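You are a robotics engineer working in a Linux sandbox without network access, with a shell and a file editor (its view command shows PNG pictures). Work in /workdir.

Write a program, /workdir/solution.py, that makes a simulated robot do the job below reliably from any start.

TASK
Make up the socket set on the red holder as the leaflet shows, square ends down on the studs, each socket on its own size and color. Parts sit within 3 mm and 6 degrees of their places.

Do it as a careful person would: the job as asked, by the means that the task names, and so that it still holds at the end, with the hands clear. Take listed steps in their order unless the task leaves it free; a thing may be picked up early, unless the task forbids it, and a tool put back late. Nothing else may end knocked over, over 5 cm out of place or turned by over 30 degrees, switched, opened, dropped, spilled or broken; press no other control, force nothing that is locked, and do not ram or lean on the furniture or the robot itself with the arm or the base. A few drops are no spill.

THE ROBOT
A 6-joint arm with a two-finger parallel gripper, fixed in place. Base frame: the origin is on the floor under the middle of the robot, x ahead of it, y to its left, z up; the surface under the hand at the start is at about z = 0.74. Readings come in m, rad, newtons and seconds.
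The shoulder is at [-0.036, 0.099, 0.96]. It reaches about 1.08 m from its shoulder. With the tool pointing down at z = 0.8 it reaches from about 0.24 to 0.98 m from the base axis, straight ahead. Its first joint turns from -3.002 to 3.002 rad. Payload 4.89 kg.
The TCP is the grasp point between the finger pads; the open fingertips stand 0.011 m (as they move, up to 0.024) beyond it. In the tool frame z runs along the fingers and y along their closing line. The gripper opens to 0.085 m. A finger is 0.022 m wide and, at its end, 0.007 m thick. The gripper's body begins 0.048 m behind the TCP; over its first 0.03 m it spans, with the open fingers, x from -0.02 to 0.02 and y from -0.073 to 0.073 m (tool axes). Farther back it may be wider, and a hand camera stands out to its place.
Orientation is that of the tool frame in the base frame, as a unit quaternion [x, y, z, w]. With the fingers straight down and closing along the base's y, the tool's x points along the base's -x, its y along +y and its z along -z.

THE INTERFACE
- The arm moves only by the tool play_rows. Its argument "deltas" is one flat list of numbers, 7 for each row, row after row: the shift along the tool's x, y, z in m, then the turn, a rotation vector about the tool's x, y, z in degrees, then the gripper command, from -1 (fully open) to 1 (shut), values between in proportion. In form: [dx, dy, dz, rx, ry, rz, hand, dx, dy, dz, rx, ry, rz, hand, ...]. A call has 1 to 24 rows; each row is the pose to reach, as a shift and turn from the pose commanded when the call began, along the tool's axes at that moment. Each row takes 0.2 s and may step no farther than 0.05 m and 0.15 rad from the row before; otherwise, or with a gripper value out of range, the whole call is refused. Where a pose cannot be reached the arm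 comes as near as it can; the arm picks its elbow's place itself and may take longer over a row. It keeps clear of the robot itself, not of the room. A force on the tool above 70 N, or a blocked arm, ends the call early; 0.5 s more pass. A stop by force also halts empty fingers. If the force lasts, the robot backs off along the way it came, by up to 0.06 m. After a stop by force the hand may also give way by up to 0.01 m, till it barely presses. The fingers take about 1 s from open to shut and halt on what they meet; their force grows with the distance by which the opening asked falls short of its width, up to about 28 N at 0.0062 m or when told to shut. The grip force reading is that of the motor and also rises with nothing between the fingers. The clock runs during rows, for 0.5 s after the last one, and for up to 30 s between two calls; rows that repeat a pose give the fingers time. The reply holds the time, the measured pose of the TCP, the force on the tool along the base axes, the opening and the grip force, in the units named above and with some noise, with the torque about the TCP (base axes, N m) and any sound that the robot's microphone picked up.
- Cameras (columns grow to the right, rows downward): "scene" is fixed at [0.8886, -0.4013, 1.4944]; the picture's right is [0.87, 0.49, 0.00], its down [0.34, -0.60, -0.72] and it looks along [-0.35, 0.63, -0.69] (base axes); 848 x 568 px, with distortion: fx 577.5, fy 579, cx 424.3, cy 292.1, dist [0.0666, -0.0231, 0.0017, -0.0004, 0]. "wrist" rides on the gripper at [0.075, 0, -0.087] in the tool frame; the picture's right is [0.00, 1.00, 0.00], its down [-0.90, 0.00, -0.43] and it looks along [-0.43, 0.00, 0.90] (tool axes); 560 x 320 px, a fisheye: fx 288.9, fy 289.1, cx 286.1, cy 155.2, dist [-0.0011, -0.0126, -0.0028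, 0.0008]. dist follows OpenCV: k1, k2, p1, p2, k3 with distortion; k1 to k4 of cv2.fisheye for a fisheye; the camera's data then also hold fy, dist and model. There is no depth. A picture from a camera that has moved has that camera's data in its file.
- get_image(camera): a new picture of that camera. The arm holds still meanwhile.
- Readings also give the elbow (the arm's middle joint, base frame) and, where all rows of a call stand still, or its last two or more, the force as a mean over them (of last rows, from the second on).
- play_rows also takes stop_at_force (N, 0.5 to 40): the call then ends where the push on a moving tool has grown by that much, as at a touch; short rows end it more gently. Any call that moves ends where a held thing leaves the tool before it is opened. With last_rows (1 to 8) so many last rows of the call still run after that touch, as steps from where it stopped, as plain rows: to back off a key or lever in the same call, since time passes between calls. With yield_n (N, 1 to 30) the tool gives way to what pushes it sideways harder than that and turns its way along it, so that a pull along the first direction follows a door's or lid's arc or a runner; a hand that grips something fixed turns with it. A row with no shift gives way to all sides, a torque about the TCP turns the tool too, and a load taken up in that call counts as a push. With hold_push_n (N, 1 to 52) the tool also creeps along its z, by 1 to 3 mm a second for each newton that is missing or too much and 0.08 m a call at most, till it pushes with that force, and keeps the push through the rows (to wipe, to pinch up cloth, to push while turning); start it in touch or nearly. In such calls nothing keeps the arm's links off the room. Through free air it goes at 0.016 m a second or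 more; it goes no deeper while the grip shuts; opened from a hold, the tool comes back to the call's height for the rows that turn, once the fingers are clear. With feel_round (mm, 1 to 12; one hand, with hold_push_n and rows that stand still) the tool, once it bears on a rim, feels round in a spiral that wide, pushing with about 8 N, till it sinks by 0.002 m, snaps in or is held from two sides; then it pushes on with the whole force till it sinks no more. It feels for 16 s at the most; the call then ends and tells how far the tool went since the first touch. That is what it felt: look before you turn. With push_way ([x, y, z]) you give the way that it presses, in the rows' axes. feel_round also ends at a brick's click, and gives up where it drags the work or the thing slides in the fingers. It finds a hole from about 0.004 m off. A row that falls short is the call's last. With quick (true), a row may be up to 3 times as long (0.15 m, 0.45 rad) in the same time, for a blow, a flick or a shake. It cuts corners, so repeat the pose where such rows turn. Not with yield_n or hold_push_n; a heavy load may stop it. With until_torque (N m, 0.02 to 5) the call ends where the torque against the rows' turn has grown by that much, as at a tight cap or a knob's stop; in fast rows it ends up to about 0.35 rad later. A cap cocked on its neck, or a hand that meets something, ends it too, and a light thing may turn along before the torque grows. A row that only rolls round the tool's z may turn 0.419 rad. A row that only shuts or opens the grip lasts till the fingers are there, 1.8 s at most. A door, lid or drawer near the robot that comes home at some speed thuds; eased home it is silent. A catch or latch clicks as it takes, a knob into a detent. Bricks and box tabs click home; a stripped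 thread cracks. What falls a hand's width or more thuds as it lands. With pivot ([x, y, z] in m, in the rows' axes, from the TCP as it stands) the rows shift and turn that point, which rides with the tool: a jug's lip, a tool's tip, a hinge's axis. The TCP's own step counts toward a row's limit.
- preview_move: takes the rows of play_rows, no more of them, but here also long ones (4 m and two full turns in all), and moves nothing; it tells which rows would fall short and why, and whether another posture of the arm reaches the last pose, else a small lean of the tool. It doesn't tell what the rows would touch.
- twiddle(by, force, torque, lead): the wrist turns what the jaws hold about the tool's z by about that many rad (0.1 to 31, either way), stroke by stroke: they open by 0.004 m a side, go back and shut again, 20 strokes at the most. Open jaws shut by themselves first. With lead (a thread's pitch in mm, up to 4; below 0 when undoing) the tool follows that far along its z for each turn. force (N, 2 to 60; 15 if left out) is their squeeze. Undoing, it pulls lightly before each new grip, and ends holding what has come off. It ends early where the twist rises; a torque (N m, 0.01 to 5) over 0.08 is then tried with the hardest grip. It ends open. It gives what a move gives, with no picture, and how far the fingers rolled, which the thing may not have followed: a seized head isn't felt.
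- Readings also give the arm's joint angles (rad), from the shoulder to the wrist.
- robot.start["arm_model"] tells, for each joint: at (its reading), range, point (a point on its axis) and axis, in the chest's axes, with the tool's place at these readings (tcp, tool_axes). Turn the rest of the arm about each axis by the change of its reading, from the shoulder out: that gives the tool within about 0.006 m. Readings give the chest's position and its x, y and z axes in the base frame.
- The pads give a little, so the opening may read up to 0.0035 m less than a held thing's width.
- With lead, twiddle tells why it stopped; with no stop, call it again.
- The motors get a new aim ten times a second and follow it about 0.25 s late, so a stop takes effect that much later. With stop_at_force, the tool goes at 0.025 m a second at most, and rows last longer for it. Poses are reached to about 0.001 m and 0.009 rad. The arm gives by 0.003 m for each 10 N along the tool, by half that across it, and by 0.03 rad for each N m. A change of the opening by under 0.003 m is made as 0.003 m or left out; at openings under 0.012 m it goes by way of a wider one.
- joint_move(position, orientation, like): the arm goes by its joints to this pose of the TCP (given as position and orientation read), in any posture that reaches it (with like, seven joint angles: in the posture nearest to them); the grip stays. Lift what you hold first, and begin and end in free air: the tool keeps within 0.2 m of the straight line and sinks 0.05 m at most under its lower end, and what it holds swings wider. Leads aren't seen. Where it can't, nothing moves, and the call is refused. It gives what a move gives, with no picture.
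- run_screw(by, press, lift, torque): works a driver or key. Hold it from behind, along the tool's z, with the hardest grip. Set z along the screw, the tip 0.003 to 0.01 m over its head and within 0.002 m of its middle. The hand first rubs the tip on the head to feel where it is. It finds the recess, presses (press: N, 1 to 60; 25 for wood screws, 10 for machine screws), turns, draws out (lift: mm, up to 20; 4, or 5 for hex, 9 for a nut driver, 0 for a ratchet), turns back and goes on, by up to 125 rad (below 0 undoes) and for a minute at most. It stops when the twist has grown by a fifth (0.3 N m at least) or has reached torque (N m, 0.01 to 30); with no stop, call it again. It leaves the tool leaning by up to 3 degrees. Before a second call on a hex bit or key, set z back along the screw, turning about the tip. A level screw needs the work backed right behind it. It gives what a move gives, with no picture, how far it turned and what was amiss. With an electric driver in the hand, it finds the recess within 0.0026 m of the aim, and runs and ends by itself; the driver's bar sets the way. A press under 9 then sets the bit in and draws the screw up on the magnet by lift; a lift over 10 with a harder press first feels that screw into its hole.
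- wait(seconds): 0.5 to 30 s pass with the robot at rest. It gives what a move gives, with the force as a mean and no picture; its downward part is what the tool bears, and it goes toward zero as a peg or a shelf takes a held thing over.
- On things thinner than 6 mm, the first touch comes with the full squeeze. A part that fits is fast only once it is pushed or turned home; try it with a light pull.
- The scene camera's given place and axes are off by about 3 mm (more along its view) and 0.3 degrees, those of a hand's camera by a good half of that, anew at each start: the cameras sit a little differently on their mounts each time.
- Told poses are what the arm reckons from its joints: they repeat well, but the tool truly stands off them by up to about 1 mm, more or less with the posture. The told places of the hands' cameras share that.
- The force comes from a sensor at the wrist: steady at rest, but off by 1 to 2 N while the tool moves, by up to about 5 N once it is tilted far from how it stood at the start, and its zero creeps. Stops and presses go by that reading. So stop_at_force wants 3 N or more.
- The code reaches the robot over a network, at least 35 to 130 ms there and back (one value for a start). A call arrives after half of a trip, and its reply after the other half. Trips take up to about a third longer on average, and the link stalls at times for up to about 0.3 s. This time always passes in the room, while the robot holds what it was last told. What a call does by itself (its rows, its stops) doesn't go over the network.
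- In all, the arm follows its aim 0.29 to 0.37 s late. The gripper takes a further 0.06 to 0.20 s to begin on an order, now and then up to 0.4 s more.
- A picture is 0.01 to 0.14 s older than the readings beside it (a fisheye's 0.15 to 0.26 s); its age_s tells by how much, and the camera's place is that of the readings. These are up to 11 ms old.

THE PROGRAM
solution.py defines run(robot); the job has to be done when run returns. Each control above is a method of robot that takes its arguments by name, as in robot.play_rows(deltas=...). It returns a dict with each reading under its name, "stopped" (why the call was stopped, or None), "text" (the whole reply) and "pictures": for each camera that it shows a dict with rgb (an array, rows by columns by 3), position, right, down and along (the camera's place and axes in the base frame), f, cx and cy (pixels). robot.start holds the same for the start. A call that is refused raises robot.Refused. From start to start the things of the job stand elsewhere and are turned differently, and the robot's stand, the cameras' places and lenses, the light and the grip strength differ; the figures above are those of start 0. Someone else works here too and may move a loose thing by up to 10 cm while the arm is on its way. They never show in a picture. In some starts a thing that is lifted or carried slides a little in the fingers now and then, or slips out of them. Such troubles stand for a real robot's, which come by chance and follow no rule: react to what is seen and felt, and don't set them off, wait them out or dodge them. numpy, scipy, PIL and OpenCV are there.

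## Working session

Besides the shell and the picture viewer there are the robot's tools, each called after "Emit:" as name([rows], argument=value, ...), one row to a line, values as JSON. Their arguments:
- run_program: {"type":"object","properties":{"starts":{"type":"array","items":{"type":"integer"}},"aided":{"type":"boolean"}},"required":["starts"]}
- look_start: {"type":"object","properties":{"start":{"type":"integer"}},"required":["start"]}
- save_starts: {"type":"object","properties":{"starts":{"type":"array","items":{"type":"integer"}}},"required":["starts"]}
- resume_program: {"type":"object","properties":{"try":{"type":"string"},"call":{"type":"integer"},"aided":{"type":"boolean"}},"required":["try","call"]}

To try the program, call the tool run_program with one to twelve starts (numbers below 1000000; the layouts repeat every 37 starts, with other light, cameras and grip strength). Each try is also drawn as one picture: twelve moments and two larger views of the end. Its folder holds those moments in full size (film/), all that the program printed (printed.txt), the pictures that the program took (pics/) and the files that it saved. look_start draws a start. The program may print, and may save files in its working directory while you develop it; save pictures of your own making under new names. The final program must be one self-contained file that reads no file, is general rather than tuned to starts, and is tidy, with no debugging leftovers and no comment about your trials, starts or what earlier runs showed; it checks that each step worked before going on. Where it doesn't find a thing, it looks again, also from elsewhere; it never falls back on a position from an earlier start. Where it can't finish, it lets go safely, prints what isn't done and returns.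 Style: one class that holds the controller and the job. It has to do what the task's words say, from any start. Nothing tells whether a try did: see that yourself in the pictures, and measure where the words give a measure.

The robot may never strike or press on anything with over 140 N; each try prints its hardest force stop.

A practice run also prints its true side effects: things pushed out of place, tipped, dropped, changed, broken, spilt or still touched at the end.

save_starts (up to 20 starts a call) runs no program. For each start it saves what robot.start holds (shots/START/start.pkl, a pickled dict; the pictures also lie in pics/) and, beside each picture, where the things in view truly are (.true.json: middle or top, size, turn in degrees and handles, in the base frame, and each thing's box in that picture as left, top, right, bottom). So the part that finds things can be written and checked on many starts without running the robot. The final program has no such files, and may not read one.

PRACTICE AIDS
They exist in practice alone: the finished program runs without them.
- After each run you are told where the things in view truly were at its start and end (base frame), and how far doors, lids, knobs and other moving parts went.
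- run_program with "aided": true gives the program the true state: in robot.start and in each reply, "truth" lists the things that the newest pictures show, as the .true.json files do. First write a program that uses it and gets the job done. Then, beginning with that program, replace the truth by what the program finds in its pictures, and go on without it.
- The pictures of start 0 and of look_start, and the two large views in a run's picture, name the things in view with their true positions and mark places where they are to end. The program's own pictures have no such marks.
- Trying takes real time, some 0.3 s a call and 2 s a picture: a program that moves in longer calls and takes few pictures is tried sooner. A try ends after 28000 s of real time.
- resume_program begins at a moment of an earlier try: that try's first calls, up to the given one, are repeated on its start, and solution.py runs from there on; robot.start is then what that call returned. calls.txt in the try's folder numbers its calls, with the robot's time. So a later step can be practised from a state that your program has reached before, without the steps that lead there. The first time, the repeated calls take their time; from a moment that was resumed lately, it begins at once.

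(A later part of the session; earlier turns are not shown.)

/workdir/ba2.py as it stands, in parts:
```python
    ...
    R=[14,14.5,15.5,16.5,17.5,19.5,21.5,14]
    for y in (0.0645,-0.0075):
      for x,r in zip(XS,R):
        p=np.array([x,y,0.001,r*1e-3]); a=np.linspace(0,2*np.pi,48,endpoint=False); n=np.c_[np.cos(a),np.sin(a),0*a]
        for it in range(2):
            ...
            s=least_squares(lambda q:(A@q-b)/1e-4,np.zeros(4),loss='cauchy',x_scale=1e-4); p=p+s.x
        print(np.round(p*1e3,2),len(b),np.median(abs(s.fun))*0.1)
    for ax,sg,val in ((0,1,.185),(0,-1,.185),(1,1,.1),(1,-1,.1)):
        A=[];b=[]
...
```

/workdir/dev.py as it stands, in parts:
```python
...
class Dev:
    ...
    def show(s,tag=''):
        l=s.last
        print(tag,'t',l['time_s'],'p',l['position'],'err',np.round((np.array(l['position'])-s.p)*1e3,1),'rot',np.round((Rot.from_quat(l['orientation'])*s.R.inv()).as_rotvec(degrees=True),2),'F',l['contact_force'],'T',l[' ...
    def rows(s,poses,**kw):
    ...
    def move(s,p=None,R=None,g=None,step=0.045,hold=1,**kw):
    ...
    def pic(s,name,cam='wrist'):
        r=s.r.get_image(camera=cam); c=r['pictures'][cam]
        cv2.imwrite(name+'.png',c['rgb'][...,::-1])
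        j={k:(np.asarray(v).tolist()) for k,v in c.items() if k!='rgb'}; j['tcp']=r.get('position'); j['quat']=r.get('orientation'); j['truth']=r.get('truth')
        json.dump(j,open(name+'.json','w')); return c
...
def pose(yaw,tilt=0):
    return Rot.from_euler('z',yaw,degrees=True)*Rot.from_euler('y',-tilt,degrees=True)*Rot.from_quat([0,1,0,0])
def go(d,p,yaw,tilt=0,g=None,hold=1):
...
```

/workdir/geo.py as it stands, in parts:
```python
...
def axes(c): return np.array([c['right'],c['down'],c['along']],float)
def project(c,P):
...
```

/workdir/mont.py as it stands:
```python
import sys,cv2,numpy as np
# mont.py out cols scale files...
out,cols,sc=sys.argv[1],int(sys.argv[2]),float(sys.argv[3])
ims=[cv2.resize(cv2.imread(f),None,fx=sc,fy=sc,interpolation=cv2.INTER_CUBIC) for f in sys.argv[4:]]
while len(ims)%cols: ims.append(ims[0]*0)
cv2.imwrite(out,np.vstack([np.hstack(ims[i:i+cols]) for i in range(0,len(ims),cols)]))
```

View /workdir/v/a.png

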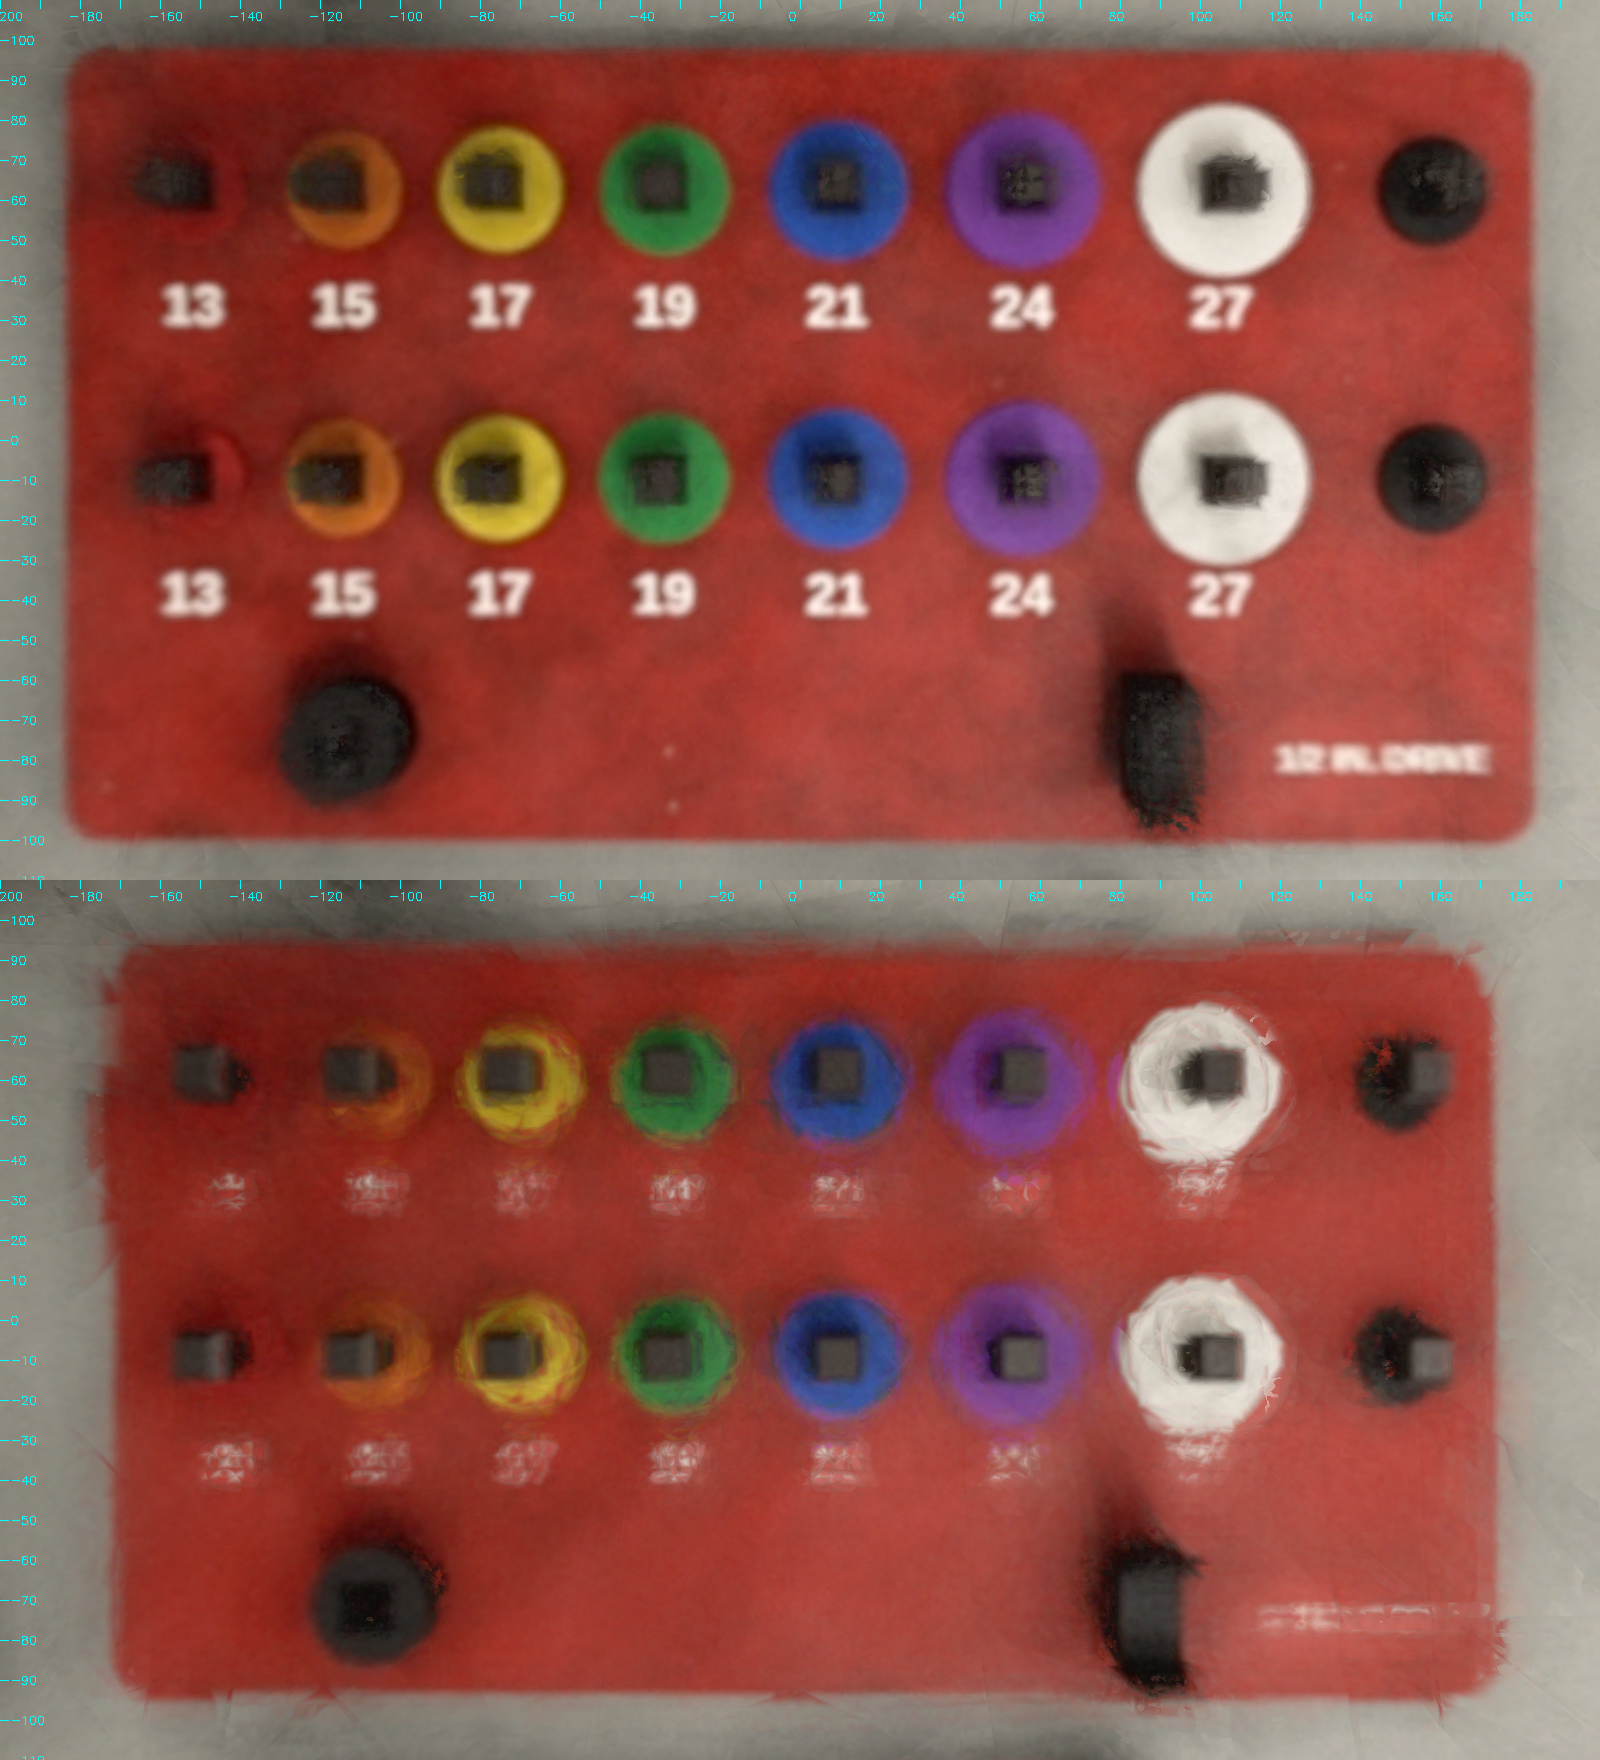

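```bash
cd /workdir; sed -i 's/(0.0645,-0.0075)/(0.0625,-0.0095)/; s/for x,r in zip(XS,R)/for x,r in zip(np.array([-152,-114,-75,-33.6,9.7,56,106,158])*1e-3,R)/; s/p=np.array(\[x,y,0.001,r\*1e-3\])/p=np.array([x,y,0.0,r*1e-3])/; s/print(np.round(p\*1e3,2),len(b),np.median(abs(s.fun))\*0.1)/print(np.round(p*1e3,2),len(b))/; s/(0,1,.185),(0,-1,.185),(1,1,.1),(1,-1,.1)/(0,1,.184),(0,-1,.184),(1,1,.099),(1,-1,.099)/' ba2.py; python3 ba2.py
```

```text
[-152.    62.5    0.    14. ] 4
[-114.     62.71    1.41   14.24] 234
[-74.74  62.57   1.46  15.18] 391
[-33.72  62.5    1.49  15.96] 257
[ 9.49 62.38  1.36 17.27] 458
[55.6  62.28  1.51 19.07] 439
[105.61  62.29   1.51  21.16] 440
[157.97  62.33   1.1   13.65] 365
[-152.    -9.5    0.    14. ] 16
[-114.19   -9.34    1.6    14.25] 276
[-74.9   -9.44   1.37  15.2 ] 458
[-33.88  -9.43   1.43  16.05] 398
[ 9.27 -9.51  1.65 17.19] 575
[55.49 -9.54  1.48 19.05] 556
[105.46  -9.65   1.45  21.16] 470
[157.94  -9.62   1.    13.76] 395
0 1 [ 0.60669407  0.26405304 -1.77801036] 480
0 -1 [ 0.50119392 -4.80155428 -1.3565898 ] 543
1 1 [-1.10072304 -0.76219516 -1.10858307] 425
1 -1 [ 1.91704853  1.8180357  -1.2734588 ] 512
```

```bash
cd /workdir; cat >> dev.py <<'E'
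from geo import project, axes
from scipy.optimize import least_squares
SX=np.array([-152.0,-114.1,-74.8,-33.8,9.4,55.55,105.55,157.95])*1e-3
NUM=np.array([[x,y+dy] for y in (64,-8) for x,dy in zip((-151.41,-113.75,-75.14,-33.39,8.78,55.6,104.93),(-29.15,-29.03,-28.58,-29.02,-29.3,-29.15,-28.64))])*1e-3
D0=np.r_[np.array([0.5,0.19,1.51])*1e-3,np.radians([0.075,0.02,0.128])]
def corr(c,d):
    c=dict(c); A=axes(c); c['position']=np.array(c['position'])+d[:3]@A
    A=Rot.from_rotvec(d[3:6]).as_matrix().T@A; c['right'],c['down'],c['along']=A; return c
def W(h,P):
    a=h[3]; P=np.asarray(P); return np.stack([h[0]+P[...,0]*np.cos(a)-P[...,1]*np.sin(a),h[1]+P[...,0]*np.sin(a)+P[...,1]*np.cos(a),h[2]+(P[...,2] if P.shape[-1]==3 else 0*P[...,0])],-1)
def numerals(c,h,N=NUM):
    out=[]
    gx,gy=np.meshgrid(np.arange(-48,49)*0.00025,np.arange(-28,29)*0.00025)
    for i,n in enumerate(N):
        q=n.copy()
        for it in range(3):
            uv=project(c,W(h,np.stack([q[0]+gx,q[1]+gy],-1))).astype(np.float32)
            p=cv2.remap(c['rgb'],uv[...,0],uv[...,1],cv2.INTER_CUBIC).astype(float)
            g=p[...,1]; lo,hi=np.percentile(g,[30,95])
            w=np.clip((g-lo)/(hi-lo+1e-6)-0.2,0,1)
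            q=q+[(w*gx).sum()/(w.sum()+1e-9),(w*gy).sum()/(w.sum()+1e-9)]
        b=np.concatenate([p[0],p[-1],p[:,0],p[:,-1]]); red=(b[:,0]>1.8*b[:,1]+10).mean()
        if red>0.96 and hi-lo>40 and np.linalg.norm(q-n)<0.005: out.append((i,project(c,W(h,q))))
    return out
def fit_holder(c,h):
    o=numerals(c,h); I=[i for i,_ in o]; U=np.array([u for _,u in o])
    s=least_squares(lambda x:(project(c,W(x,NUM[I]))-U).ravel()/0.15,h,loss='soft_l1',x_scale=1e-3)
    print('holder',len(o),np.round(s.x[:3]*1e3,2),np.degrees(s.x[3]).round(2),'rms',np.sqrt(np.mean(s.fun**2))*.15); return s.x
def settle(d,p,yaw,tilt=0):
    go(d,p,yaw,tilt,hold=2)
    for k in range(2):
        e=np.array(p)-d.last['position']
        if np.linalg.norm(e[:2])<0.00015: break
        d.rows([(d.p+e,d.R,d.g)]*3)
    print('settled',np.round((np.array(d.last['position'])-p)*1e3,2),(Rot.from_quat(d.last['orientation'])*d.R.inv()).as_rotvec(degrees=True).round(2))
def grip(d,g):
    d.rows([(d.p,d.R,g)]*2)
def G(w): return 1-2*w/0.0852
def truth(d,name):
    r=d.r.get_image(camera='scene'); print([t for t in r['truth'] if t['name'] in (name,'socket holder')])
E
cat > solution.py <<'E'
import sys; sys.path.insert(0,'/workdir')
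from dev import *
def run(robot):
    d=Dev(robot); d.verbose=False
    h=np.array([0.5875,0.248,0.752,np.radians(-45.57)])
    P=np.array([0.762,0.002,0.80])
    go(d,[0.6,0.1,0.95],0)
    go(d,P+[0,0,0.08],21+90,g=G(0.04)); settle(d,P,111); grip(d,1); d.show('grip'); grip(d,G(0.035)); d.show('open')
    go(d,P+[0,0,0.05],111); go(d,P+[0,0,0.05],21); settle(d,P,21); grip(d,1); d.show('grip'); d.pic('held0')
    go(d,P+[0,0,0.1],21); d.show('lift'); d.pic('held1'); truth(d,'orange banded deep socket')
    S=W(h,[SX[1],0.064,0.06]); yaw=-45.57
    go(d,S+[0,0,0.09],yaw); settle(d,S+[0,0,0.025],yaw); c=d.pic('hover'); h=fit_holder(corr(c,D0),h)
    S=W(h,[SX[1],0.064,0.06]); settle(d,S+[0,0,0.02],yaw); d.verbose=True
    d.move(d.p-[0,0,0.025],step=0.002,hold=0,stop_at_force=5)
    d.pic('touch'); truth(d,'orange banded deep socket')
    print(robot.wait(seconds=0.5)['text'])
E
```

```text
(no output)
```

Emit:
run_program(starts=[0], aided=true)

```text
start 0: the program ran to its end; ended at 39 s after 27 calls; force stops 0; side effects: so deep15 is still touched; picture: runs/007_start0/film.png
truly, at the start (base frame, m): socket holder middle [0.588, 0.249, 0.759], turned -46.0 degrees; red banded socket middle [0.386, 0.398, 0.759], turned 59.0 degrees; red banded deep socket middle [0.787, 0.053, 0.779], turned 122.0 degrees; orange banded socket middle [0.663, -0.124, 0.759], turned -12.0 degrees; orange banded deep socket middle [0.762, 0.002, 0.779], turned 21.0 degrees; yellow banded socket middle [0.4, 0.493, 0.759], turned 73.0 degrees; yellow banded deep socket middle [0.442, 0.091, 0.779], turned -120.0 degrees; green banded socket middle [0.358, 0.534, 0.759], turned 96.0 degrees; green banded deep socket middle [0.46, 0.544, 0.779], turned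 130.0 degrees; blue banded socket middle [0.817, 0.092, 0.759], turned 146.0 degrees; blue banded deep socket middle [0.255, 0.292, 0.779], turned 102.0 degrees; purple banded socket middle [0.902, 0.159, 0.759], turned 135.0 degrees; purple banded deep socket middle [0.353, 0.355, 0.779], turned -51.0 degrees; white banded socket middle [0.887, 0.024, 0.759], turned -68.0 degrees; white banded deep socket middle [0.605, 0.43, 0.779], turned 139.0 degrees; square drive adapter middle [0.525, 0.504, 0.759], turned 154.0 degrees
truly, at the end (base frame, m): socket holder middle [0.588, 0.249, 0.759], turned -46.0 degrees; red banded socket middle [0.386, 0.398, 0.759], turned 59.0 degrees; red banded deep socket middle [0.787, 0.053, 0.779], turned 122.0 degrees; orange banded socket middle [0.663, -0.124, 0.759], turned -12.0 degrees; orange banded deep socket middle [0.554, 0.375, 0.791], turned -46.0 degrees; yellow banded socket middle [0.4, 0.493, 0.759], turned 73.0 degrees; yellow banded deep socket middle [0.442, 0.091, 0.779], turned -120.0 degrees; green banded socket middle [0.358, 0.534, 0.759], turned 96.0 degrees; green banded deep socket middle [0.46, 0.544, 0.779], turned 130.0 degrees; blue banded socket middle [0.817, 0.092, 0.759], turned 146.0 degrees; blue banded deep socket middle [0.255, 0.292, 0.779], turned 102.0 degrees; purple banded socket middle [0.902, 0.159, 0.759], turned 135.0 degrees; purple banded deep socket middle [0.353, 0.355, 0.779], turned -51.0 degrees; white banded socket middle [0.887, 0.024, 0.759], turned -68.0 degrees; white banded deep socket middle [0.605, 0.43, 0.779], turned 139.0 degrees; square drive adapter middle [0.525, 0.504, 0.759], turned 154.0 degrees
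 [-0.06 -0.09  0.03] F [0.2, 0.2, -0.2] T [-0.01, 0.02, 0.0] w 0.0348 0.1 None []
settled [ 0.1  0.  -0.2] [-0.25  0.07 -0.02]
grip t 21.8 p [0.762, 0.0021, 0.7999] err [ 0.   0.1 -0.1] rot [-0.25  0.07 -0.02] F [0.1, 0.2, 0.3] T [0.03, 0.06, 0.01] w 0.0232 28.0 None []
lift t 23.5 p [0.7622, 0.0023, 0.9001] err [0.2 0.3 0.1] rot [-0.25  0.07 -0.02] F [0.0, -0.1, -2.0] T [0.02, -0.02, 0.0] w 0.0232 28.4 None []
[{'name': 'socket holder', 'centre': [0.588, 0.249, 0.759], 'size': [0.37, 0.2, 0.039], 'yaw': -46.0, 'tilt': 0, 'foot_top_z': [0.74, 0.779]}, {'name': 'orange banded deep socket', 'centre': [0.763, 0.003, 0.879], 'size': [0.023, 0.023, 0.078], 'yaw': 21.0, 'tilt': 0, 'foot_top_z': [0.84, 0.918]}]
settled [-0.43 -0.18 -0.2 ] [-0.21  0.09 -0.08]
holder 7 [587.63 248.09 751.63] -45.59 rms 0.08291466579174027
settled [ 0.29  0.01 -0.13] [-0.21  0.09 -0.08]
 t 38.1 p [0.5538, 0.3749, 0.8118] err [0.9 0.5 5. ] rot [ 0.06 -0.15  0.03] F [1.1, 0.5, 0.5] T [0.0, 0.06, 0.01] w 0.0232 27.6 stopped in row 13: the force on the tool changed by as much as was asked; the commanded pose now lies on the row's line, as far along as the tool got []
   TEXT time_s: 38.1 | position: [0.5538, 0.3749, 0.8118] | orientation: [0.387, 0.922, 0.001, 0.001] | contact_force: [1.1, 0.5, 0.5] | wrist_torque: [0.0, 0.06, 0.01] | gripper_width: 0.0232 | grip_force: 27.6 | joint angles: [0.433, 0.545, 0.0, 1.784, 2.33, 1.573, 1.229] | elbow: [0.2568, 0.0988, 1.3232] | joints allow a turn about the tool's z of: [1.745, -4.189] | chest position: [0.0002, -0.0, 0.96] | chest axes: [[1.0, 0.0, 0.0], [0.0, 1.0, 0.0], [0.0, 0.0, 1.0]] | stopped in row 13: the force on the tool changed by as much as was asked; the commanded pose now lies on the row's line, as far along as the tool got
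[{'name': 'socket holder', 'centre': [0.588, 0.249, 0.759], 'size': [0.37, 0.2, 0.039], 'yaw': -46.0, 'tilt': 0, 'foot_top_z': [0.74, 0.779]}, {'name': 'orange banded deep socket', 'centre': [0.554, 0.375, 0.791], 'size': [0.023, 0.023, 0.078], 'yaw': -46.0, 'tilt': 0, 'foot_top_z': [0.752, 0.83]}]
time_s: 39.4
position: [0.5538, 0.3749, 0.8118]
orientation: [0.387, 0.922, 0.001, 0.001]
contact_force: [1.0, 0.4, 0.4]
mean force: [0.78, 0.41, 0.31]
wrist_torque: [-0.01, 0.08, 0.0]
gripper_width: 0.0232
grip_force: 27.0
joint angles: [0.433, 0.545, 0.0, 1.784, 2.33, 1.573, 1.229]
elbow: [0.2568, 0.0988, 1.3232]
chest position: [0.0002, -0.0, 0.96]
chest axes: [[1.0, 0.0, 0.0], [0.0, 1.0, 0.0], [0.0, 0.0, 1.0]]
```

```bash
cd /workdir; tail -4 runs/007_start0/calls.txt | cut -c1-200; cat > solution.py <<'E'
import sys; sys.path.insert(0,'/workdir')
from dev import *
def run(robot):
    d=Dev(robot); d.verbose=False; yaw=-45.57; d.yt=(yaw,0); d.R=pose(yaw)
    h=np.array([0.58763,0.24809,0.7518,np.radians(-45.59)]); S=W(h,[SX[1],0.064,0.06])
    for dz in (1,1,1,1,1,1):
        d.rows([(d.p-[0,0,dz*0.001],d.R,1)]*3); d.show('push'); 
        if 'sound' in d.last['text'] or 'click' in d.last['text']: print(d.last['text'])
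    for dz in (3,3,1,1,1,1,2,2,4,4):
        d.rows([(d.p+[0,0,dz*0.001],d.R,1)]*3); d.show('pull')
    truth(d,'orange banded deep socket')
    print({k:v for k,v in d.last.items() if k!='text'})
    for dx,dy,dyaw in ((0.5,0,0),(1,0,0),(1.5,0,0),(2.5,0,0),(-0.5,0,0),(-1,0,0),(-1.5,0,0),(0,0.5,0),(0,1,0),(0,1.5,0),(0,-1,0),(0,0,3),(0,0,6),(0,0,9),(0,0,-6),(0,0,14),(0,0,30)):
        T=W(h,[SX[1]+dx*1e-3,0.064+dy*1e-3,0.06+0.019])
        go(d,[d.p[0],d.p[1],T[2]],*d.yt); settle(d,T,yaw+dyaw)
        p0=d.p.copy()
        P=[(p0-[0,0,0.001*i],d.R,1) for i in range(1,22)]
        dd=[]
        for p,R,g in P: dd+=list(d.R.inv().apply(p-d.p))+[0,0,0,1]
        d.last=robot.play_rows(deltas=[float(x) for x in dd],stop_at_force=5)
        d.p=np.array([p0[0],p0[1],d.last['position'][2] if d.last['stopped'] else P[-1][0][2]])
        print((dx,dy,dyaw),'z',round((d.last['position'][2]-0.8118)*1e3,1),'xy',np.round((np.array(d.last['position'])-T)[:2]*1e3,1),d.last['contact_force'],d.last['wrist_torque'],(d.last['stopped'] or '')[:18])
    truth(d,'orange banded deep socket')
E
cd runs/007_start0; python3 ../../mont.py ../../v/a.png 2 1.7 held0.png held1.png hover.png touch.png
```

```text
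24 38.1 s play_rows
25 38.2 s get_image
26 38.3 s get_image
27 39.4 s wait
```

Emit:
resume_program(try="runs/007_start0", call=27, aided=true)

```text
start 0: the program ran to its end; ended at 214 s after 101 calls; force stops 0; side effects: so deep15 is still touched; picture: runs/008_start0/film.png
truly, at the start (base frame, m): socket holder middle [0.588, 0.249, 0.759], turned -46.0 degrees; red banded socket middle [0.386, 0.398, 0.759], turned 59.0 degrees; red banded deep socket middle [0.787, 0.053, 0.779], turned 122.0 degrees; orange banded socket middle [0.663, -0.124, 0.759], turned -12.0 degrees; orange banded deep socket middle [0.762, 0.002, 0.779], turned 21.0 degrees; yellow banded socket middle [0.4, 0.493, 0.759], turned 73.0 degrees; yellow banded deep socket middle [0.442, 0.091, 0.779], turned -120.0 degrees; green banded socket middle [0.358, 0.534, 0.759], turned 96.0 degrees; green banded deep socket middle [0.46, 0.544, 0.779], turned 130.0 degrees; blue banded socket middle [0.817, 0.092, 0.759], turned 146.0 degrees; blue banded deep socket middle [0.255, 0.292, 0.779], turned 102.0 degrees; purple banded socket middle [0.902, 0.159, 0.759], turned 135.0 degrees; purple banded deep socket middle [0.353, 0.355, 0.779], turned -51.0 degrees; white banded socket middle [0.887, 0.024, 0.759], turned -68.0 degrees; white banded deep socket middle [0.605, 0.43, 0.779], turned 139.0 degrees; square drive adapter middle [0.525, 0.504, 0.759], turned 154.0 degrees
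truly, at the end (base frame, m): socket holder middle [0.588, 0.249, 0.759], turned -46.0 degrees; red banded socket middle [0.386, 0.398, 0.759], turned 59.0 degrees; red banded deep socket middle [0.787, 0.053, 0.779], turned 122.0 degrees; orange banded socket middle [0.663, -0.124, 0.759], turned -12.0 degrees; orange banded deep socket middle [0.553, 0.375, 0.804], turned -16.0 degrees; yellow banded socket middle [0.4, 0.493, 0.759], turned 73.0 degrees; yellow banded deep socket middle [0.442, 0.091, 0.779], turned -120.0 degrees; green banded socket middle [0.358, 0.534, 0.759], turned 96.0 degrees; green banded deep socket middle [0.46, 0.544, 0.779], turned 130.0 degrees; blue banded socket middle [0.817, 0.092, 0.759], turned 146.0 degrees; blue banded deep socket middle [0.255, 0.292, 0.779], turned 102.0 degrees; purple banded socket middle [0.902, 0.159, 0.759], turned 135.0 degrees; purple banded deep socket middle [0.353, 0.355, 0.779], turned -51.0 degrees; white banded socket middle [0.887, 0.024, 0.759], turned -68.0 degrees; white banded deep socket middle [0.605, 0.43, 0.779], turned 139.0 degrees; square drive adapter middle [0.525, 0.504, 0.759], turned 154.0 degrees
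.8, 0.8, -1.7] [0.01, 0.0, 0.02] stopped in row 21:
settled [-0.1   0.03  0.1 ] [-0.04 -0.11 -0.08]
(1, 0, 0) z 0.2 xy [0.1 0.6] [0.0, 1.3, 0.8] [0.0, -0.1, 0.01] stopped in row 21:
settled [-0.05 -0.31  0.  ] [ 0.17 -0.19 -0.08]
(1.5, 0, 0) z 0.4 xy [-0.1  0.7] [0.1, -0.1, 0.4] [0.03, 0.0, 0.0] stopped in row 21:
settled [-0.55  0.6  -0.3 ] [-0.06  0.15 -0.08]
(2.5, 0, 0) z 0.6 xy [0.  0.9] [0.1, 1.2, 0.2] [0.02, 0.02, 0.0] stopped in row 21:
settled [ 0.45 -0.04 -0.4 ] [-0.06  0.15 -0.08]
(-0.5, 0, 0) z 0.3 xy [1.1 0.1] [0.2, 0.3, 0.5] [-0.06, -0.02, 0.0] stopped in row 21:
settled [ 0.1  0.6 -0.4] [-0.06  0.15 -0.08]
(-1, 0, 0) z 0.2 xy [0.3 0.4] [0.8, 0.1, 0.5] [0.03, 0.0, 0.01] stopped in row 21:
settled [-0.75 -0.06  0.3 ] [ 0.15  0.06 -0.08]
(-1.5, 0, 0) z 10.4 xy [-0.1  0.5] [1.1, 1.4, -2.3] [0.12, 0.02, -0.02] stopped in row 12:
settled [ 0.74 -0.23  0.4 ] [-0.11  0.04 -0.08]
(0, 0.5, 0) z 10.1 xy [ 0.3 -0.1] [0.9, 1.3, -2.2] [0.01, 0.01, -0.01] stopped in row 13:
settled [ 0.18 -0.48 -0.1 ] [-0.11  0.04 -0.08]
(0, 1, 0) z 0.1 xy [ 0.1 -0.4] [0.2, 0.1, 0.1] [0.0, -0.02, 0.0] stopped in row 21:
settled [ 0.43 -0.03 -0.3 ] [-0.11  0.04 -0.08]
(0, 1.5, 0) z -0.2 xy [ 0.  -0.5] [0.6, -0.4, 0.4] [0.06, 0.0, 0.0] stopped in row 21:
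settled [-0.59 -0.08  0.  ] [-0.11  0.04 -0.08]
(0, -1, 0) z 11.1 xy [0.1 0.6] [2.1, 1.2, -1.0] [0.08, -0.11, 0.01] stopped in row 12:
settled [0.3  0.72 0.4 ] [ 0.11 -0.04  0.12]
(0, 0, 3) z 10.3 xy [0.4 0.6] [0.0, -0.2, 0.5] [-0.04, -0.03, -0.04] stopped in row 13:
settled [-0.3   0.32 -0.1 ] [ 0.11 -0.04 -0.2 ]
(0, 0, 6) z 10.8 xy [0.7 0.5] [0.7, 0.4, 0.4] [0.0, 0.0, -0.02] stopped in row 12:
settled [ 0.4   0.32 -0.7 ] [ 0.11 -0.04 -0.05]
(0, 0, 9) z 10.9 xy [0.1 0.8] [0.6, -0.1, 0.0] [0.04, -0.05, 0.0] stopped in row 11:
settled [-0.4  -0.48 -0.2 ] [ 0.1  -0.05  0.13]
(0, 0, -6) z 11.6 xy [-0.3  0. ] [2.0, 1.2, -0.8] [0.07, -0.04, -0.01] stopped in row 11:
settled [-0.5  -0.18 -0.3 ] [ 0.11 -0.03 -0.23]
(0, 0, 14) z 11.4 xy [-0.   0.5] [0.2, 0.4, 0.9] [-0.02, -0.04, 0.0] stopped in row 12:
settled [-0.5   0.02  0.4 ] [ 0.05  0.34 -0.17]
(0, 0, 30) z 12.8 xy [-0.   0.4] [-0.2, 0.1, -1.2] [-0.01, -0.04, 0.0] stopped in row 10:
[{'name': 'socket holder', 'centre': [0.588, 0.249, 0.759], 'size': [0.37, 0.2, 0.039], 'yaw': -46.0, 'tilt': 0, 'foot_top_z': [0.74, 0.779]}, {'name': 'orange banded deep socket', 'centre': [0.553, 0.375, 0.804], 'size': [0.023, 0.023, 0.078], 'yaw': -16.0, 'tilt': 0, 'foot_top_z': [0.765, 0.843]}]
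```

View /workdir/v/a.png

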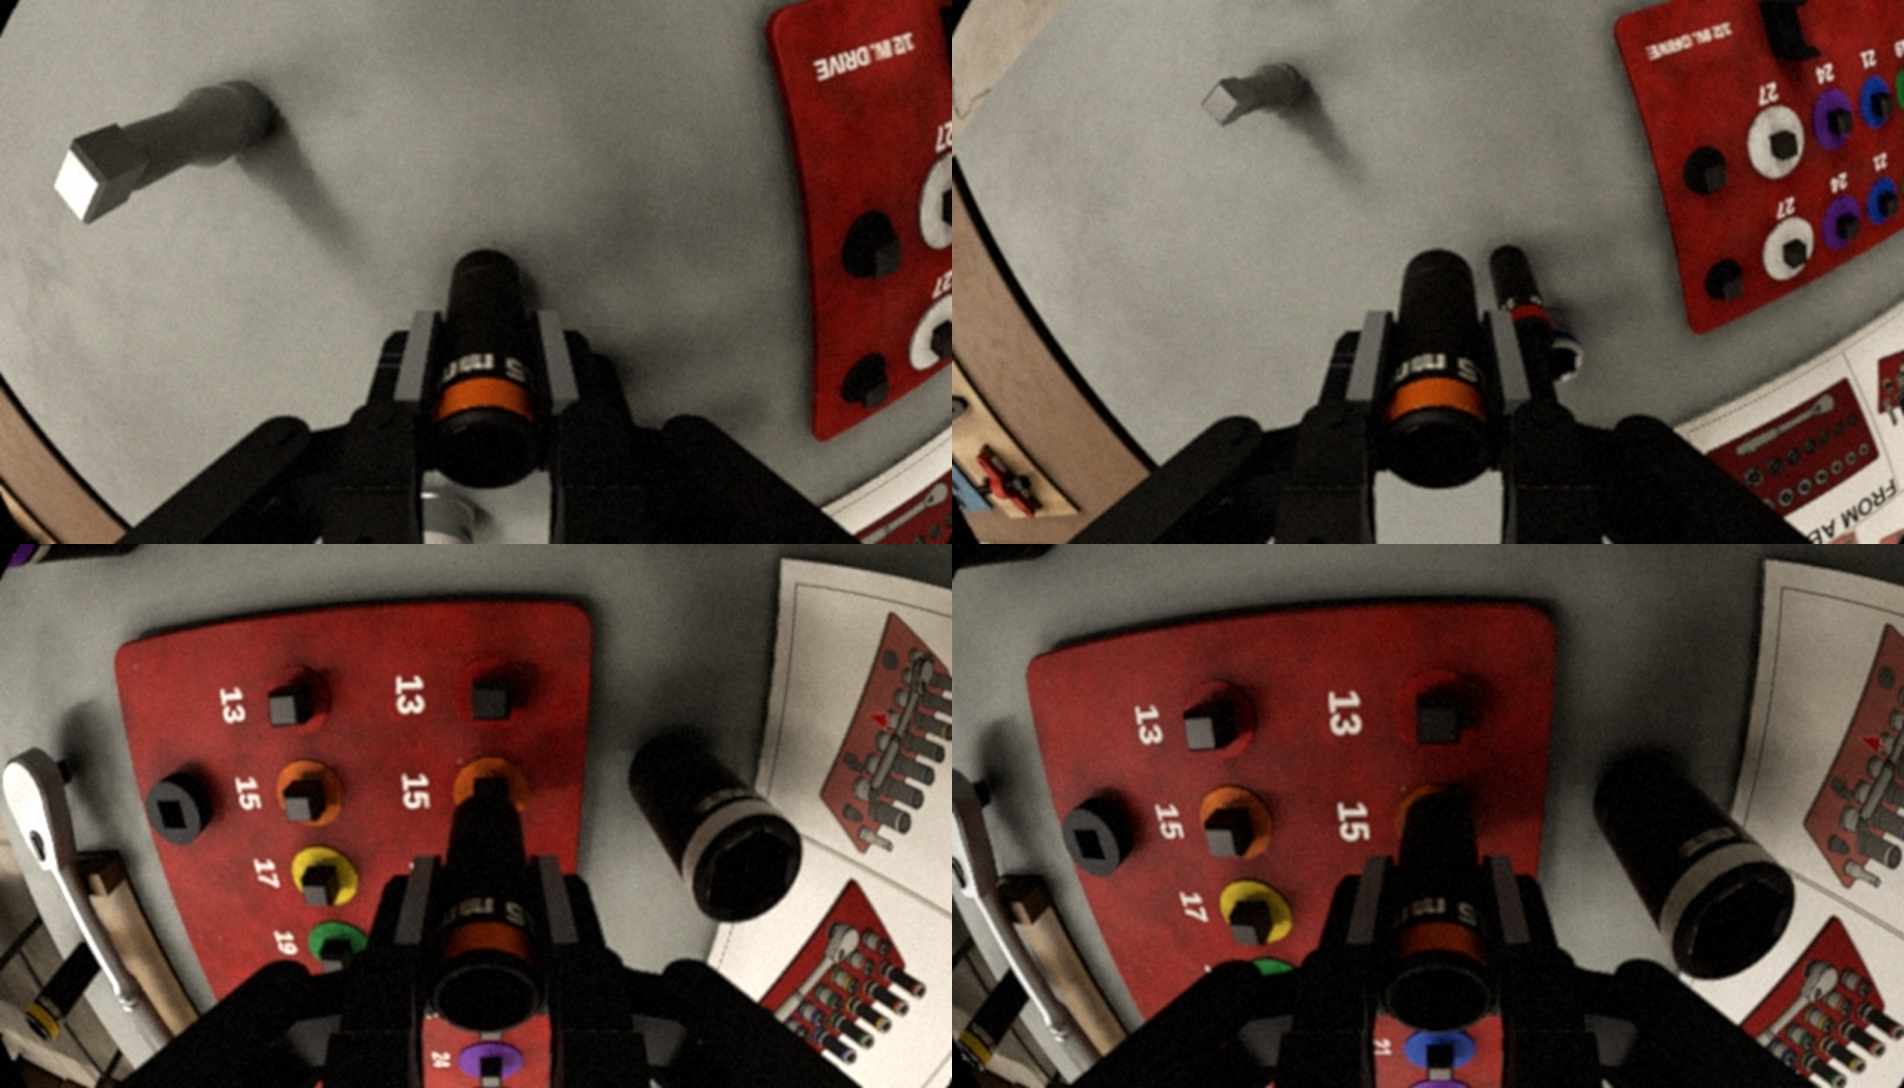

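```bash
cd /workdir; cut -c1-260 runs/008_start0/printed.txt | head -26; sed -n 18p runs/008_start0/printed.txt
```

```text
push t 40.7 p [0.5533, 0.3749, 0.812] err [-0.2 -0.1  1.1] rot [ 0.12 -0.3  -0.08] F [2.5, 1.8, 2.6] T [-0.01, -0.02, 0.02] w 0.0232 27.8 None []
push t 42.0 p [0.5533, 0.3749, 0.812] err [-0.2 -0.1  2.1] rot [ 0.12 -0.3  -0.08] F [2.2, 1.6, 2.5] T [0.03, -0.08, 0.02] w 0.0232 27.8 None []
push t 43.3 p [0.5535, 0.375, 0.8119] err [0. 0. 3.] rot [ 0.06 -0.15 -0.08] F [1.4, 0.9, 5.4] T [-0.05, 0.11, -0.01] w 0.0232 27.9 None []
push t 44.6 p [0.5533, 0.3749, 0.8119] err [-0.2 -0.1  4. ] rot [ 0.02 -0.26 -0.08] F [1.9, 1.5, 7.0] T [-0.04, 0.06, 0.01] w 0.0232 27.7 None []
push t 46.0 p [0.5535, 0.375, 0.8119] err [0. 0. 5.] rot [-0.04 -0.11 -0.08] F [0.3, 0.4, 9.7] T [-0.07, 0.13, 0.0] w 0.0232 28.3 None []
push t 47.3 p [0.5534, 0.375, 0.8119] err [-0.1  0.   6. ] rot [ 0.02 -0.26 -0.08] F [0.8, 1.6, 11.7] T [-0.13, 0.08, 0.0] w 0.0232 27.6 None []
pull t 48.6 p [0.5534, 0.3749, 0.8119] err [-0.1 -0.1  3. ] rot [ 0.12 -0.3  -0.08] F [2.0, 1.4, 7.1] T [-0.01, 0.03, 0.01] w 0.0232 27.9 None []
pull t 49.9 p [0.5533, 0.3749, 0.8119] err [-0.2 -0.1  0. ] rot [ 0.18 -0.45  0.03] F [3.0, 2.2, 0.2] T [0.01, -0.09, 0.02] w 0.0232 28.0 None []
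pull t 51.3 p [0.5534, 0.375, 0.8122] err [-0.1  0.  -0.7] rot [ 0.06 -0.15  0.03] F [1.3, 0.8, -1.9] T [0.03, -0.02, 0.0] w 0.0232 27.7 None []
pull t 52.6 p [0.5536, 0.3748, 0.8137] err [ 0.1 -0.2 -0.2] rot [ 0.12 -0.3  -0.08] F [2.4, 1.7, -2.4] T [0.06, -0.12, 0.02] w 0.0232 27.8 None []
pull t 54.1 p [0.5538, 0.3749, 0.8141] err [ 0.3 -0.1 -0.8] rot [-0.04 -0.11 -0.08] F [0.8, 0.7, -1.8] T [0.0, -0.08, 0.01] w 0.0232 27.5 None []
pull t 55.4 p [0.5534, 0.3749, 0.8155] err [-0.1 -0.1 -0.4] rot [ 0.12 -0.3  -0.08] F [2.3, 1.2, -2.0] T [0.1, -0.13, 0.02] w 0.0232 27.6 None []
pull t 56.8 p [0.5537, 0.375, 0.8179] err [0.2 0.  0. ] rot [ 0.06 -0.15 -0.08] F [1.0, 0.7, -2.1] T [0.0, -0.02, 0.02] w 0.0232 28.1 None []
pull t 58.1 p [0.5534, 0.375, 0.8196] err [-0.1  0.  -0.3] rot [ 0.23 -0.34  0.03] F [2.5, 1.7, -2.5] T [0.04, -0.1, 0.03] w 0.0232 27.9 None []
pull t 59.4 p [0.5528, 0.3745, 0.8237] err [-0.7 -0.5 -0.2] rot [ 0.06 -0.15 -0.08] F [0.0, 0.2, -1.9] T [-0.02, -0.02, -0.01] w 0.0232 27.8 None []
pull t 60.8 p [0.5528, 0.3746, 0.8274] err [-0.7 -0.4 -0.5] rot [-0.04 -0.11 -0.08] F [0.6, -0.2, -2.1] T [0.04, 0.08, -0.01] w 0.0232 28.1 None []
[{'name': 'socket holder', 'centre': [0.588, 0.249, 0.759], 'size': [0.37, 0.2, 0.039], 'yaw': -46.0, 'tilt': 0, 'foot_top_z': [0.74, 0.779]}, {'name': 'orange banded deep socket', 'centre': [0.553, 0.375, 0.807], 'size': [0.023, 0.023, 0.078], 'yaw': -46.0, '
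{'stopped': None, 'time_s': 60.8, 'position': [0.5528, 0.3746, 0.8274], 'orientation': [0.388, 0.922, 0.0, 0.001], 'contact_force': [0.6, -0.2, -2.1], 'mean force': [0.26, -0.11, -1.89], 'wrist_torque': [0.04, 0.08, -0.01], 'gripper_width': 0.0232, 'grip_force
settled [ 0.25  0.17 -0.2 ] [-0.04 -0.11  0.03]
(0.5, 0, 0) z 0.3 xy [0.2 0.5] [0.8, 0.8, -1.7] [0.01, 0.0, 0.02] stopped in row 21:
settled [-0.1   0.03  0.1 ] [-0.04 -0.11 -0.08]
(1, 0, 0) z 0.2 xy [0.1 0.6] [0.0, 1.3, 0.8] [0.0, -0.1, 0.01] stopped in row 21:
settled [-0.05 -0.31  0.  ] [ 0.17 -0.19 -0.08]
(1.5, 0, 0) z 0.4 xy [-0.1  0.7] [0.1, -0.1, 0.4] [0.03, 0.0, 0.0] stopped in row 21:
settled [-0.55  0.6  -0.3 ] [-0.06  0.15 -0.08]
(2.5, 0, 0) z 0.6 xy [0.  0.9] [0.1, 1.2, 0.2] [0.02, 0.02, 0.0] stopped in row 21:
{'stopped': None, 'time_s': 60.8, 'position': [0.5528, 0.3746, 0.8274], 'orientation': [0.388, 0.922, 0.0, 0.001], 'contact_force': [0.6, -0.2, -2.1], 'mean force': [0.26, -0.11, -1.89], 'wrist_torque': [0.04, 0.08, -0.01], 'gripper_width': 0.0232, 'grip_force': 28.1, 'joint angles': [0.433, 0.518, 0.0, 1.777, 2.297, 1.573, 1.229], 'elbow': [0.2478, 0.0939, 1.329], "joints allow a turn about the tool's z of": [1.745, -4.189], 'chest position': [0.0002, -0.0, 0.96], 'chest axes': [[1.0, 0.0, 0.0], [0.0, 1.0, 0.0], [0.0, 0.0, 1.0]], 'truth': [{'name': 'socket holder', 'centre': [0.588, 0.249, 0.759], 'size': [0.37, 0.2, 0.039], 'yaw': -46.0, 'tilt': 0, 'foot_top_z': [0.74, 0.779]}, {'name': 'red banded socket', 'centre': [0.386, 0.398, 0.759], 'size': [0.022, 0.022, 0.038], 'yaw': 59.0, 'tilt': 0, 'foot_top_z': [0.74, 0.778]}, {'name': 'red banded deep socket', 'centre': [0.787, 0.053, 0.779], 'size': [0.022, 0.022, 0.078], 'yaw': 122.0, 'tilt': 0, 'foot_top_z': [0.74, 0.818]}, {'name': 'orange banded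 socket', 'centre': [0.663, -0.124, 0.759], 'size': [0.023, 0.023, 0.038], 'yaw': -12.0, 'tilt': 0, 'foot_top_z': [0.74, 0.778]}, {'name': 'orange banded deep socket', 'centre': [0.553, 0.375, 0.807], 'size': [0.023, 0.023, 0.078], 'yaw': -46.0, 'tilt': 0, 'foot_top_z': [0.768, 0.846]}, {'name': 'yellow banded socket', 'centre': [0.4, 0.493, 0.759], 'size': [0.025, 0.025, 0.038], 'yaw': 73.0, 'tilt': 0, 'foot_top_z': [0.74, 0.778]}, {'name': 'yellow banded deep socket', 'centre': [0.442, 0.091, 0.779], 'size': [0.025, 0.025, 0.078], 'yaw': -120.0, 'tilt': 0, 'foot_top_z': [0.74, 0.818]}, {'name': 'green banded socket', 'centre': [0.358, 0.534, 0.759], 'size': [0.027, 0.027, 0.038], 'yaw': 96.0, 'tilt': 0, 'foot_top_z': [0.74, 0.778]}, {'name': 'green banded deep socket', 'centre': [0.46, 0.544, 0.779], 'size': [0.027, 0.027, 0.078], 'yaw': 130.0, 'tilt': 0, 'foot_top_z': [0.74, 0.818]}, {'name': 'blue banded socket', 'centre': [0.817, 0.092, 0.759], 'size': [0.029, 0.029, 0.038], 'yaw': 146.0, 'tilt': 0, 'foot_top_z': [0.74, 0.778]}, {'name': 'blue banded deep socket', 'centre': [0.255, 0.292, 0.779], 'size': [0.029, 0.029, 0.078], 'yaw': 102.0, 'tilt': 0, 'foot_top_z': [0.74, 0.818]}, {'name': 'purple banded socket', 'centre': [0.902, 0.159, 0.759], 'size': [0.033, 0.033, 0.038], 'yaw': 135.0, 'tilt': 0, 'foot_top_z': [0.74, 0.778]}, {'name': 'purple banded deep socket', 'centre': [0.353, 0.355, 0.779], 'size': [0.033, 0.033, 0.078], 'yaw': -51.0, 'tilt': 0, 'foot_top_z': [0.74, 0.818]}, {'name': 'white banded socket', 'centre': [0.887, 0.024, 0.759], 'size': [0.037, 0.037, 0.038], 'yaw': -68.0, 'tilt': 0, 'foot_top_z': [0.74, 0.778]}, {'name': 'white banded deep socket', 'centre': [0.605, 0.43, 0.779], 'size': [0.037, 0.037, 0.078], 'yaw': 139.0, 'tilt': 0, 'foot_top_z':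 [0.74, 0.818]}, {'name': 'square drive adapter', 'centre': [0.525, 0.504, 0.759], 'size': [0.023, 0.023, 0.038], 'yaw': 154.0, 'tilt': 0, 'foot_top_z': [0.74, 0.778]}], 'pictures': {}}
```

```bash
cd /workdir; cat > solution.py <<'E'
import sys; sys.path.insert(0,'/workdir')
from dev import *
def run(robot):
    d=Dev(robot); d.verbose=False; yaw=-45.57; d.yt=(yaw,0); d.R=pose(yaw)
    h=np.array([0.58763,0.24809,0.7518,np.radians(-45.59)]); Z=0.8118
    def rep(tag,T): print(tag,'z',round((d.last['position'][2]-Z)*1e3,1),'xy',np.round((np.array(d.last['position'])-T)[:2]*1e3,1),'yaw',round(np.degrees(d.last['joint angles'][0]-d.last['joint angles'][6])-yaw,1),d.last['contact_force'],d.last['wrist_torque'],(d.last['stopped'] or '')[:18])
    for dx,dy,dyaw in ((-1.5,0,0),(-2.5,0,0),(3,0,0),(0,-1,0),(0,-2,0),(0,2,0),(1.5,1.5,0),(0,0,3),(0,0,6),(0,0,9),(0,0,-6),(0,0,-9),(0,0,14),(0,0,30)):
        T=W(h,[SX[1]+dx*1e-3,0.064+dy*1e-3,0.06+0.017])
        go(d,[d.p[0],d.p[1],T[2]],*d.yt); go(d,T,yaw+dyaw)
        d.rows([(np.r_[T[:2],Z+0.001*z],d.R,1) for z in (15,13,11,10,9,8,7,6,6)]); rep((dx,dy,dyaw),T)
    for y in range(26,-11,-4):
        go(d,d.p,yaw+y,hold=0); rep(('turn',y),T)
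    go(d,np.r_[T[:2],Z],yaw); 
    for k in range(1,7):
        go(d,np.r_[T[:2]+np.array([0.001,0.001])*k,Z+0.001],yaw); rep(('side',k),T)
    truth(d,'orange banded deep socket')
E
```

```text
(no output)
```

Emit:
resume_program(try="runs/007_start0", call=27, aided=true)

```text
start 0: the program crashed; ended at 109 s after 43 calls; force stops 0; side effects: so deep15 is still touched; picture: runs/009_start0/film.png
truly, at the start (base frame, m): socket holder middle [0.588, 0.249, 0.759], turned -46.0 degrees; red banded socket middle [0.386, 0.398, 0.759], turned 59.0 degrees; red banded deep socket middle [0.787, 0.053, 0.779], turned 122.0 degrees; orange banded socket middle [0.663, -0.124, 0.759], turned -12.0 degrees; orange banded deep socket middle [0.762, 0.002, 0.779], turned 21.0 degrees; yellow banded socket middle [0.4, 0.493, 0.759], turned 73.0 degrees; yellow banded deep socket middle [0.442, 0.091, 0.779], turned -120.0 degrees; green banded socket middle [0.358, 0.534, 0.759], turned 96.0 degrees; green banded deep socket middle [0.46, 0.544, 0.779], turned 130.0 degrees; blue banded socket middle [0.817, 0.092, 0.759], turned 146.0 degrees; blue banded deep socket middle [0.255, 0.292, 0.779], turned 102.0 degrees; purple banded socket middle [0.902, 0.159, 0.759], turned 135.0 degrees; purple banded deep socket middle [0.353, 0.355, 0.779], turned -51.0 degrees; white banded socket middle [0.887, 0.024, 0.759], turned -68.0 degrees; white banded deep socket middle [0.605, 0.43, 0.779], turned 139.0 degrees; square drive adapter middle [0.525, 0.504, 0.759], turned 154.0 degrees
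truly, at the end (base frame, m): socket holder middle [0.588, 0.249, 0.759], turned -46.0 degrees; red banded socket middle [0.386, 0.398, 0.759], turned 59.0 degrees; red banded deep socket middle [0.787, 0.053, 0.779], turned 122.0 degrees; orange banded socket middle [0.663, -0.124, 0.759], turned -12.0 degrees; orange banded deep socket middle [0.554, 0.375, 0.803], turned -19.0 degrees; yellow banded socket middle [0.4, 0.493, 0.759], turned 73.0 degrees; yellow banded deep socket middle [0.442, 0.091, 0.779], turned -120.0 degrees; green banded socket middle [0.358, 0.534, 0.759], turned 96.0 degrees; green banded deep socket middle [0.46, 0.544, 0.779], turned 130.0 degrees; blue banded socket middle [0.817, 0.092, 0.759], turned 146.0 degrees; blue banded deep socket middle [0.255, 0.292, 0.779], turned 102.0 degrees; purple banded socket middle [0.902, 0.159, 0.759], turned 135.0 degrees; purple banded deep socket middle [0.353, 0.355, 0.779], turned -51.0 degrees; white banded socket middle [0.887, 0.024, 0.759], turned -68.0 degrees; white banded deep socket middle [0.605, 0.43, 0.779], turned 139.0 degrees; square drive adapter middle [0.525, 0.504, 0.759], turned 154.0 degrees
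(-1.5, 0, 0) z 6.6 xy [ 0.7 -0.6] yaw -0.0 [2.8, 2.1, -0.1] [0.04, -0.16, 0.03] 
(-2.5, 0, 0) z 6.5 xy [ 0.1 -0.1] yaw 0.0 [3.4, 1.2, 0.5] [0.06, -0.14, 0.01] 
(3, 0, 0) z 13.5 xy [ 1.5 -1.4] yaw -0.0 [0.7, -4.5, 16.2] [-0.13, 0.05, 0.02] 
(0, -1, 0) z 6.1 xy [0.7 0.7] yaw -0.2 [3.1, 3.4, -0.2] [0.11, -0.2, 0.0] 
(0, -2, 0) z 10.1 xy [1.  0.7] yaw -0.0 [3.4, 3.3, 6.2] [0.19, -0.14, 0.03] 
(0, 2, 0) z 5.9 xy [-0.5 -1. ] yaw -0.2 [-0.6, -0.1, -1.0] [-0.06, 0.06, 0.02] 
(1.5, 1.5, 0) z 6.3 xy [-0.5 -0.6] yaw -0.0 [0.1, 0.2, -1.6] [0.0, 0.04, 0.0] 
(0, 0, 3) z 7.0 xy [0.4 0. ] yaw 2.9 [2.6, 0.9, 1.8] [0.14, -0.18, -0.06] 
(0, 0, 6) z 10.3 xy [-0.  0.] yaw 5.9 [0.7, 0.8, 8.8] [0.03, 0.01, -0.05] 
(0, 0, 9) z 11.0 xy [ 0.1 -0.1] yaw 9.0 [0.1, 1.4, 9.0] [0.03, -0.05, -0.05] 
(0, 0, -6) z 10.4 xy [0.1 0.1] yaw -5.7 [0.6, 0.3, 9.2] [0.08, -0.02, 0.05] 
(0, 0, -9) z 10.8 xy [0.3 0.1] yaw -8.9 [1.0, 0.3, 9.3] [0.07, 0.03, 0.05] 
(0, 0, 14) z 11.1 xy [0.3 0.1] yaw 13.7 [0.1, 0.1, 11.2] [0.06, 0.04, -0.05] 
(0, 0, 30) z 12.2 xy [ 0.2 -0.1] yaw 30.0 [-0.3, 0.0, 11.1] [0.06, 0.01, -0.04] 
OFF t 108.5 p [0.5538, 0.3743, 0.8238] err [ 0.3 -0.1  6. ] rot [ 0.19 -0.26  0.23] F [-0.7, -0.1, 13.0] T [0.03, 0.0, 0.01] w 0.0232 27.7 None []
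Traceback (most recent call last):
  File "solution.py", line 12, in run
    go(d,d.p,yaw+y,hold=0); rep(('turn',y),T)
    ~~^^^^^^^^^^^^^^^^^^^^
  File "/workdir/dev.py", line 62, in go
    if np.linalg.norm(d.last['position']-p)>0.003: d.show('OFF'); raise RuntimeError
                                                                  ^^^^^^^^^^^^^^^^^^
RuntimeError
```

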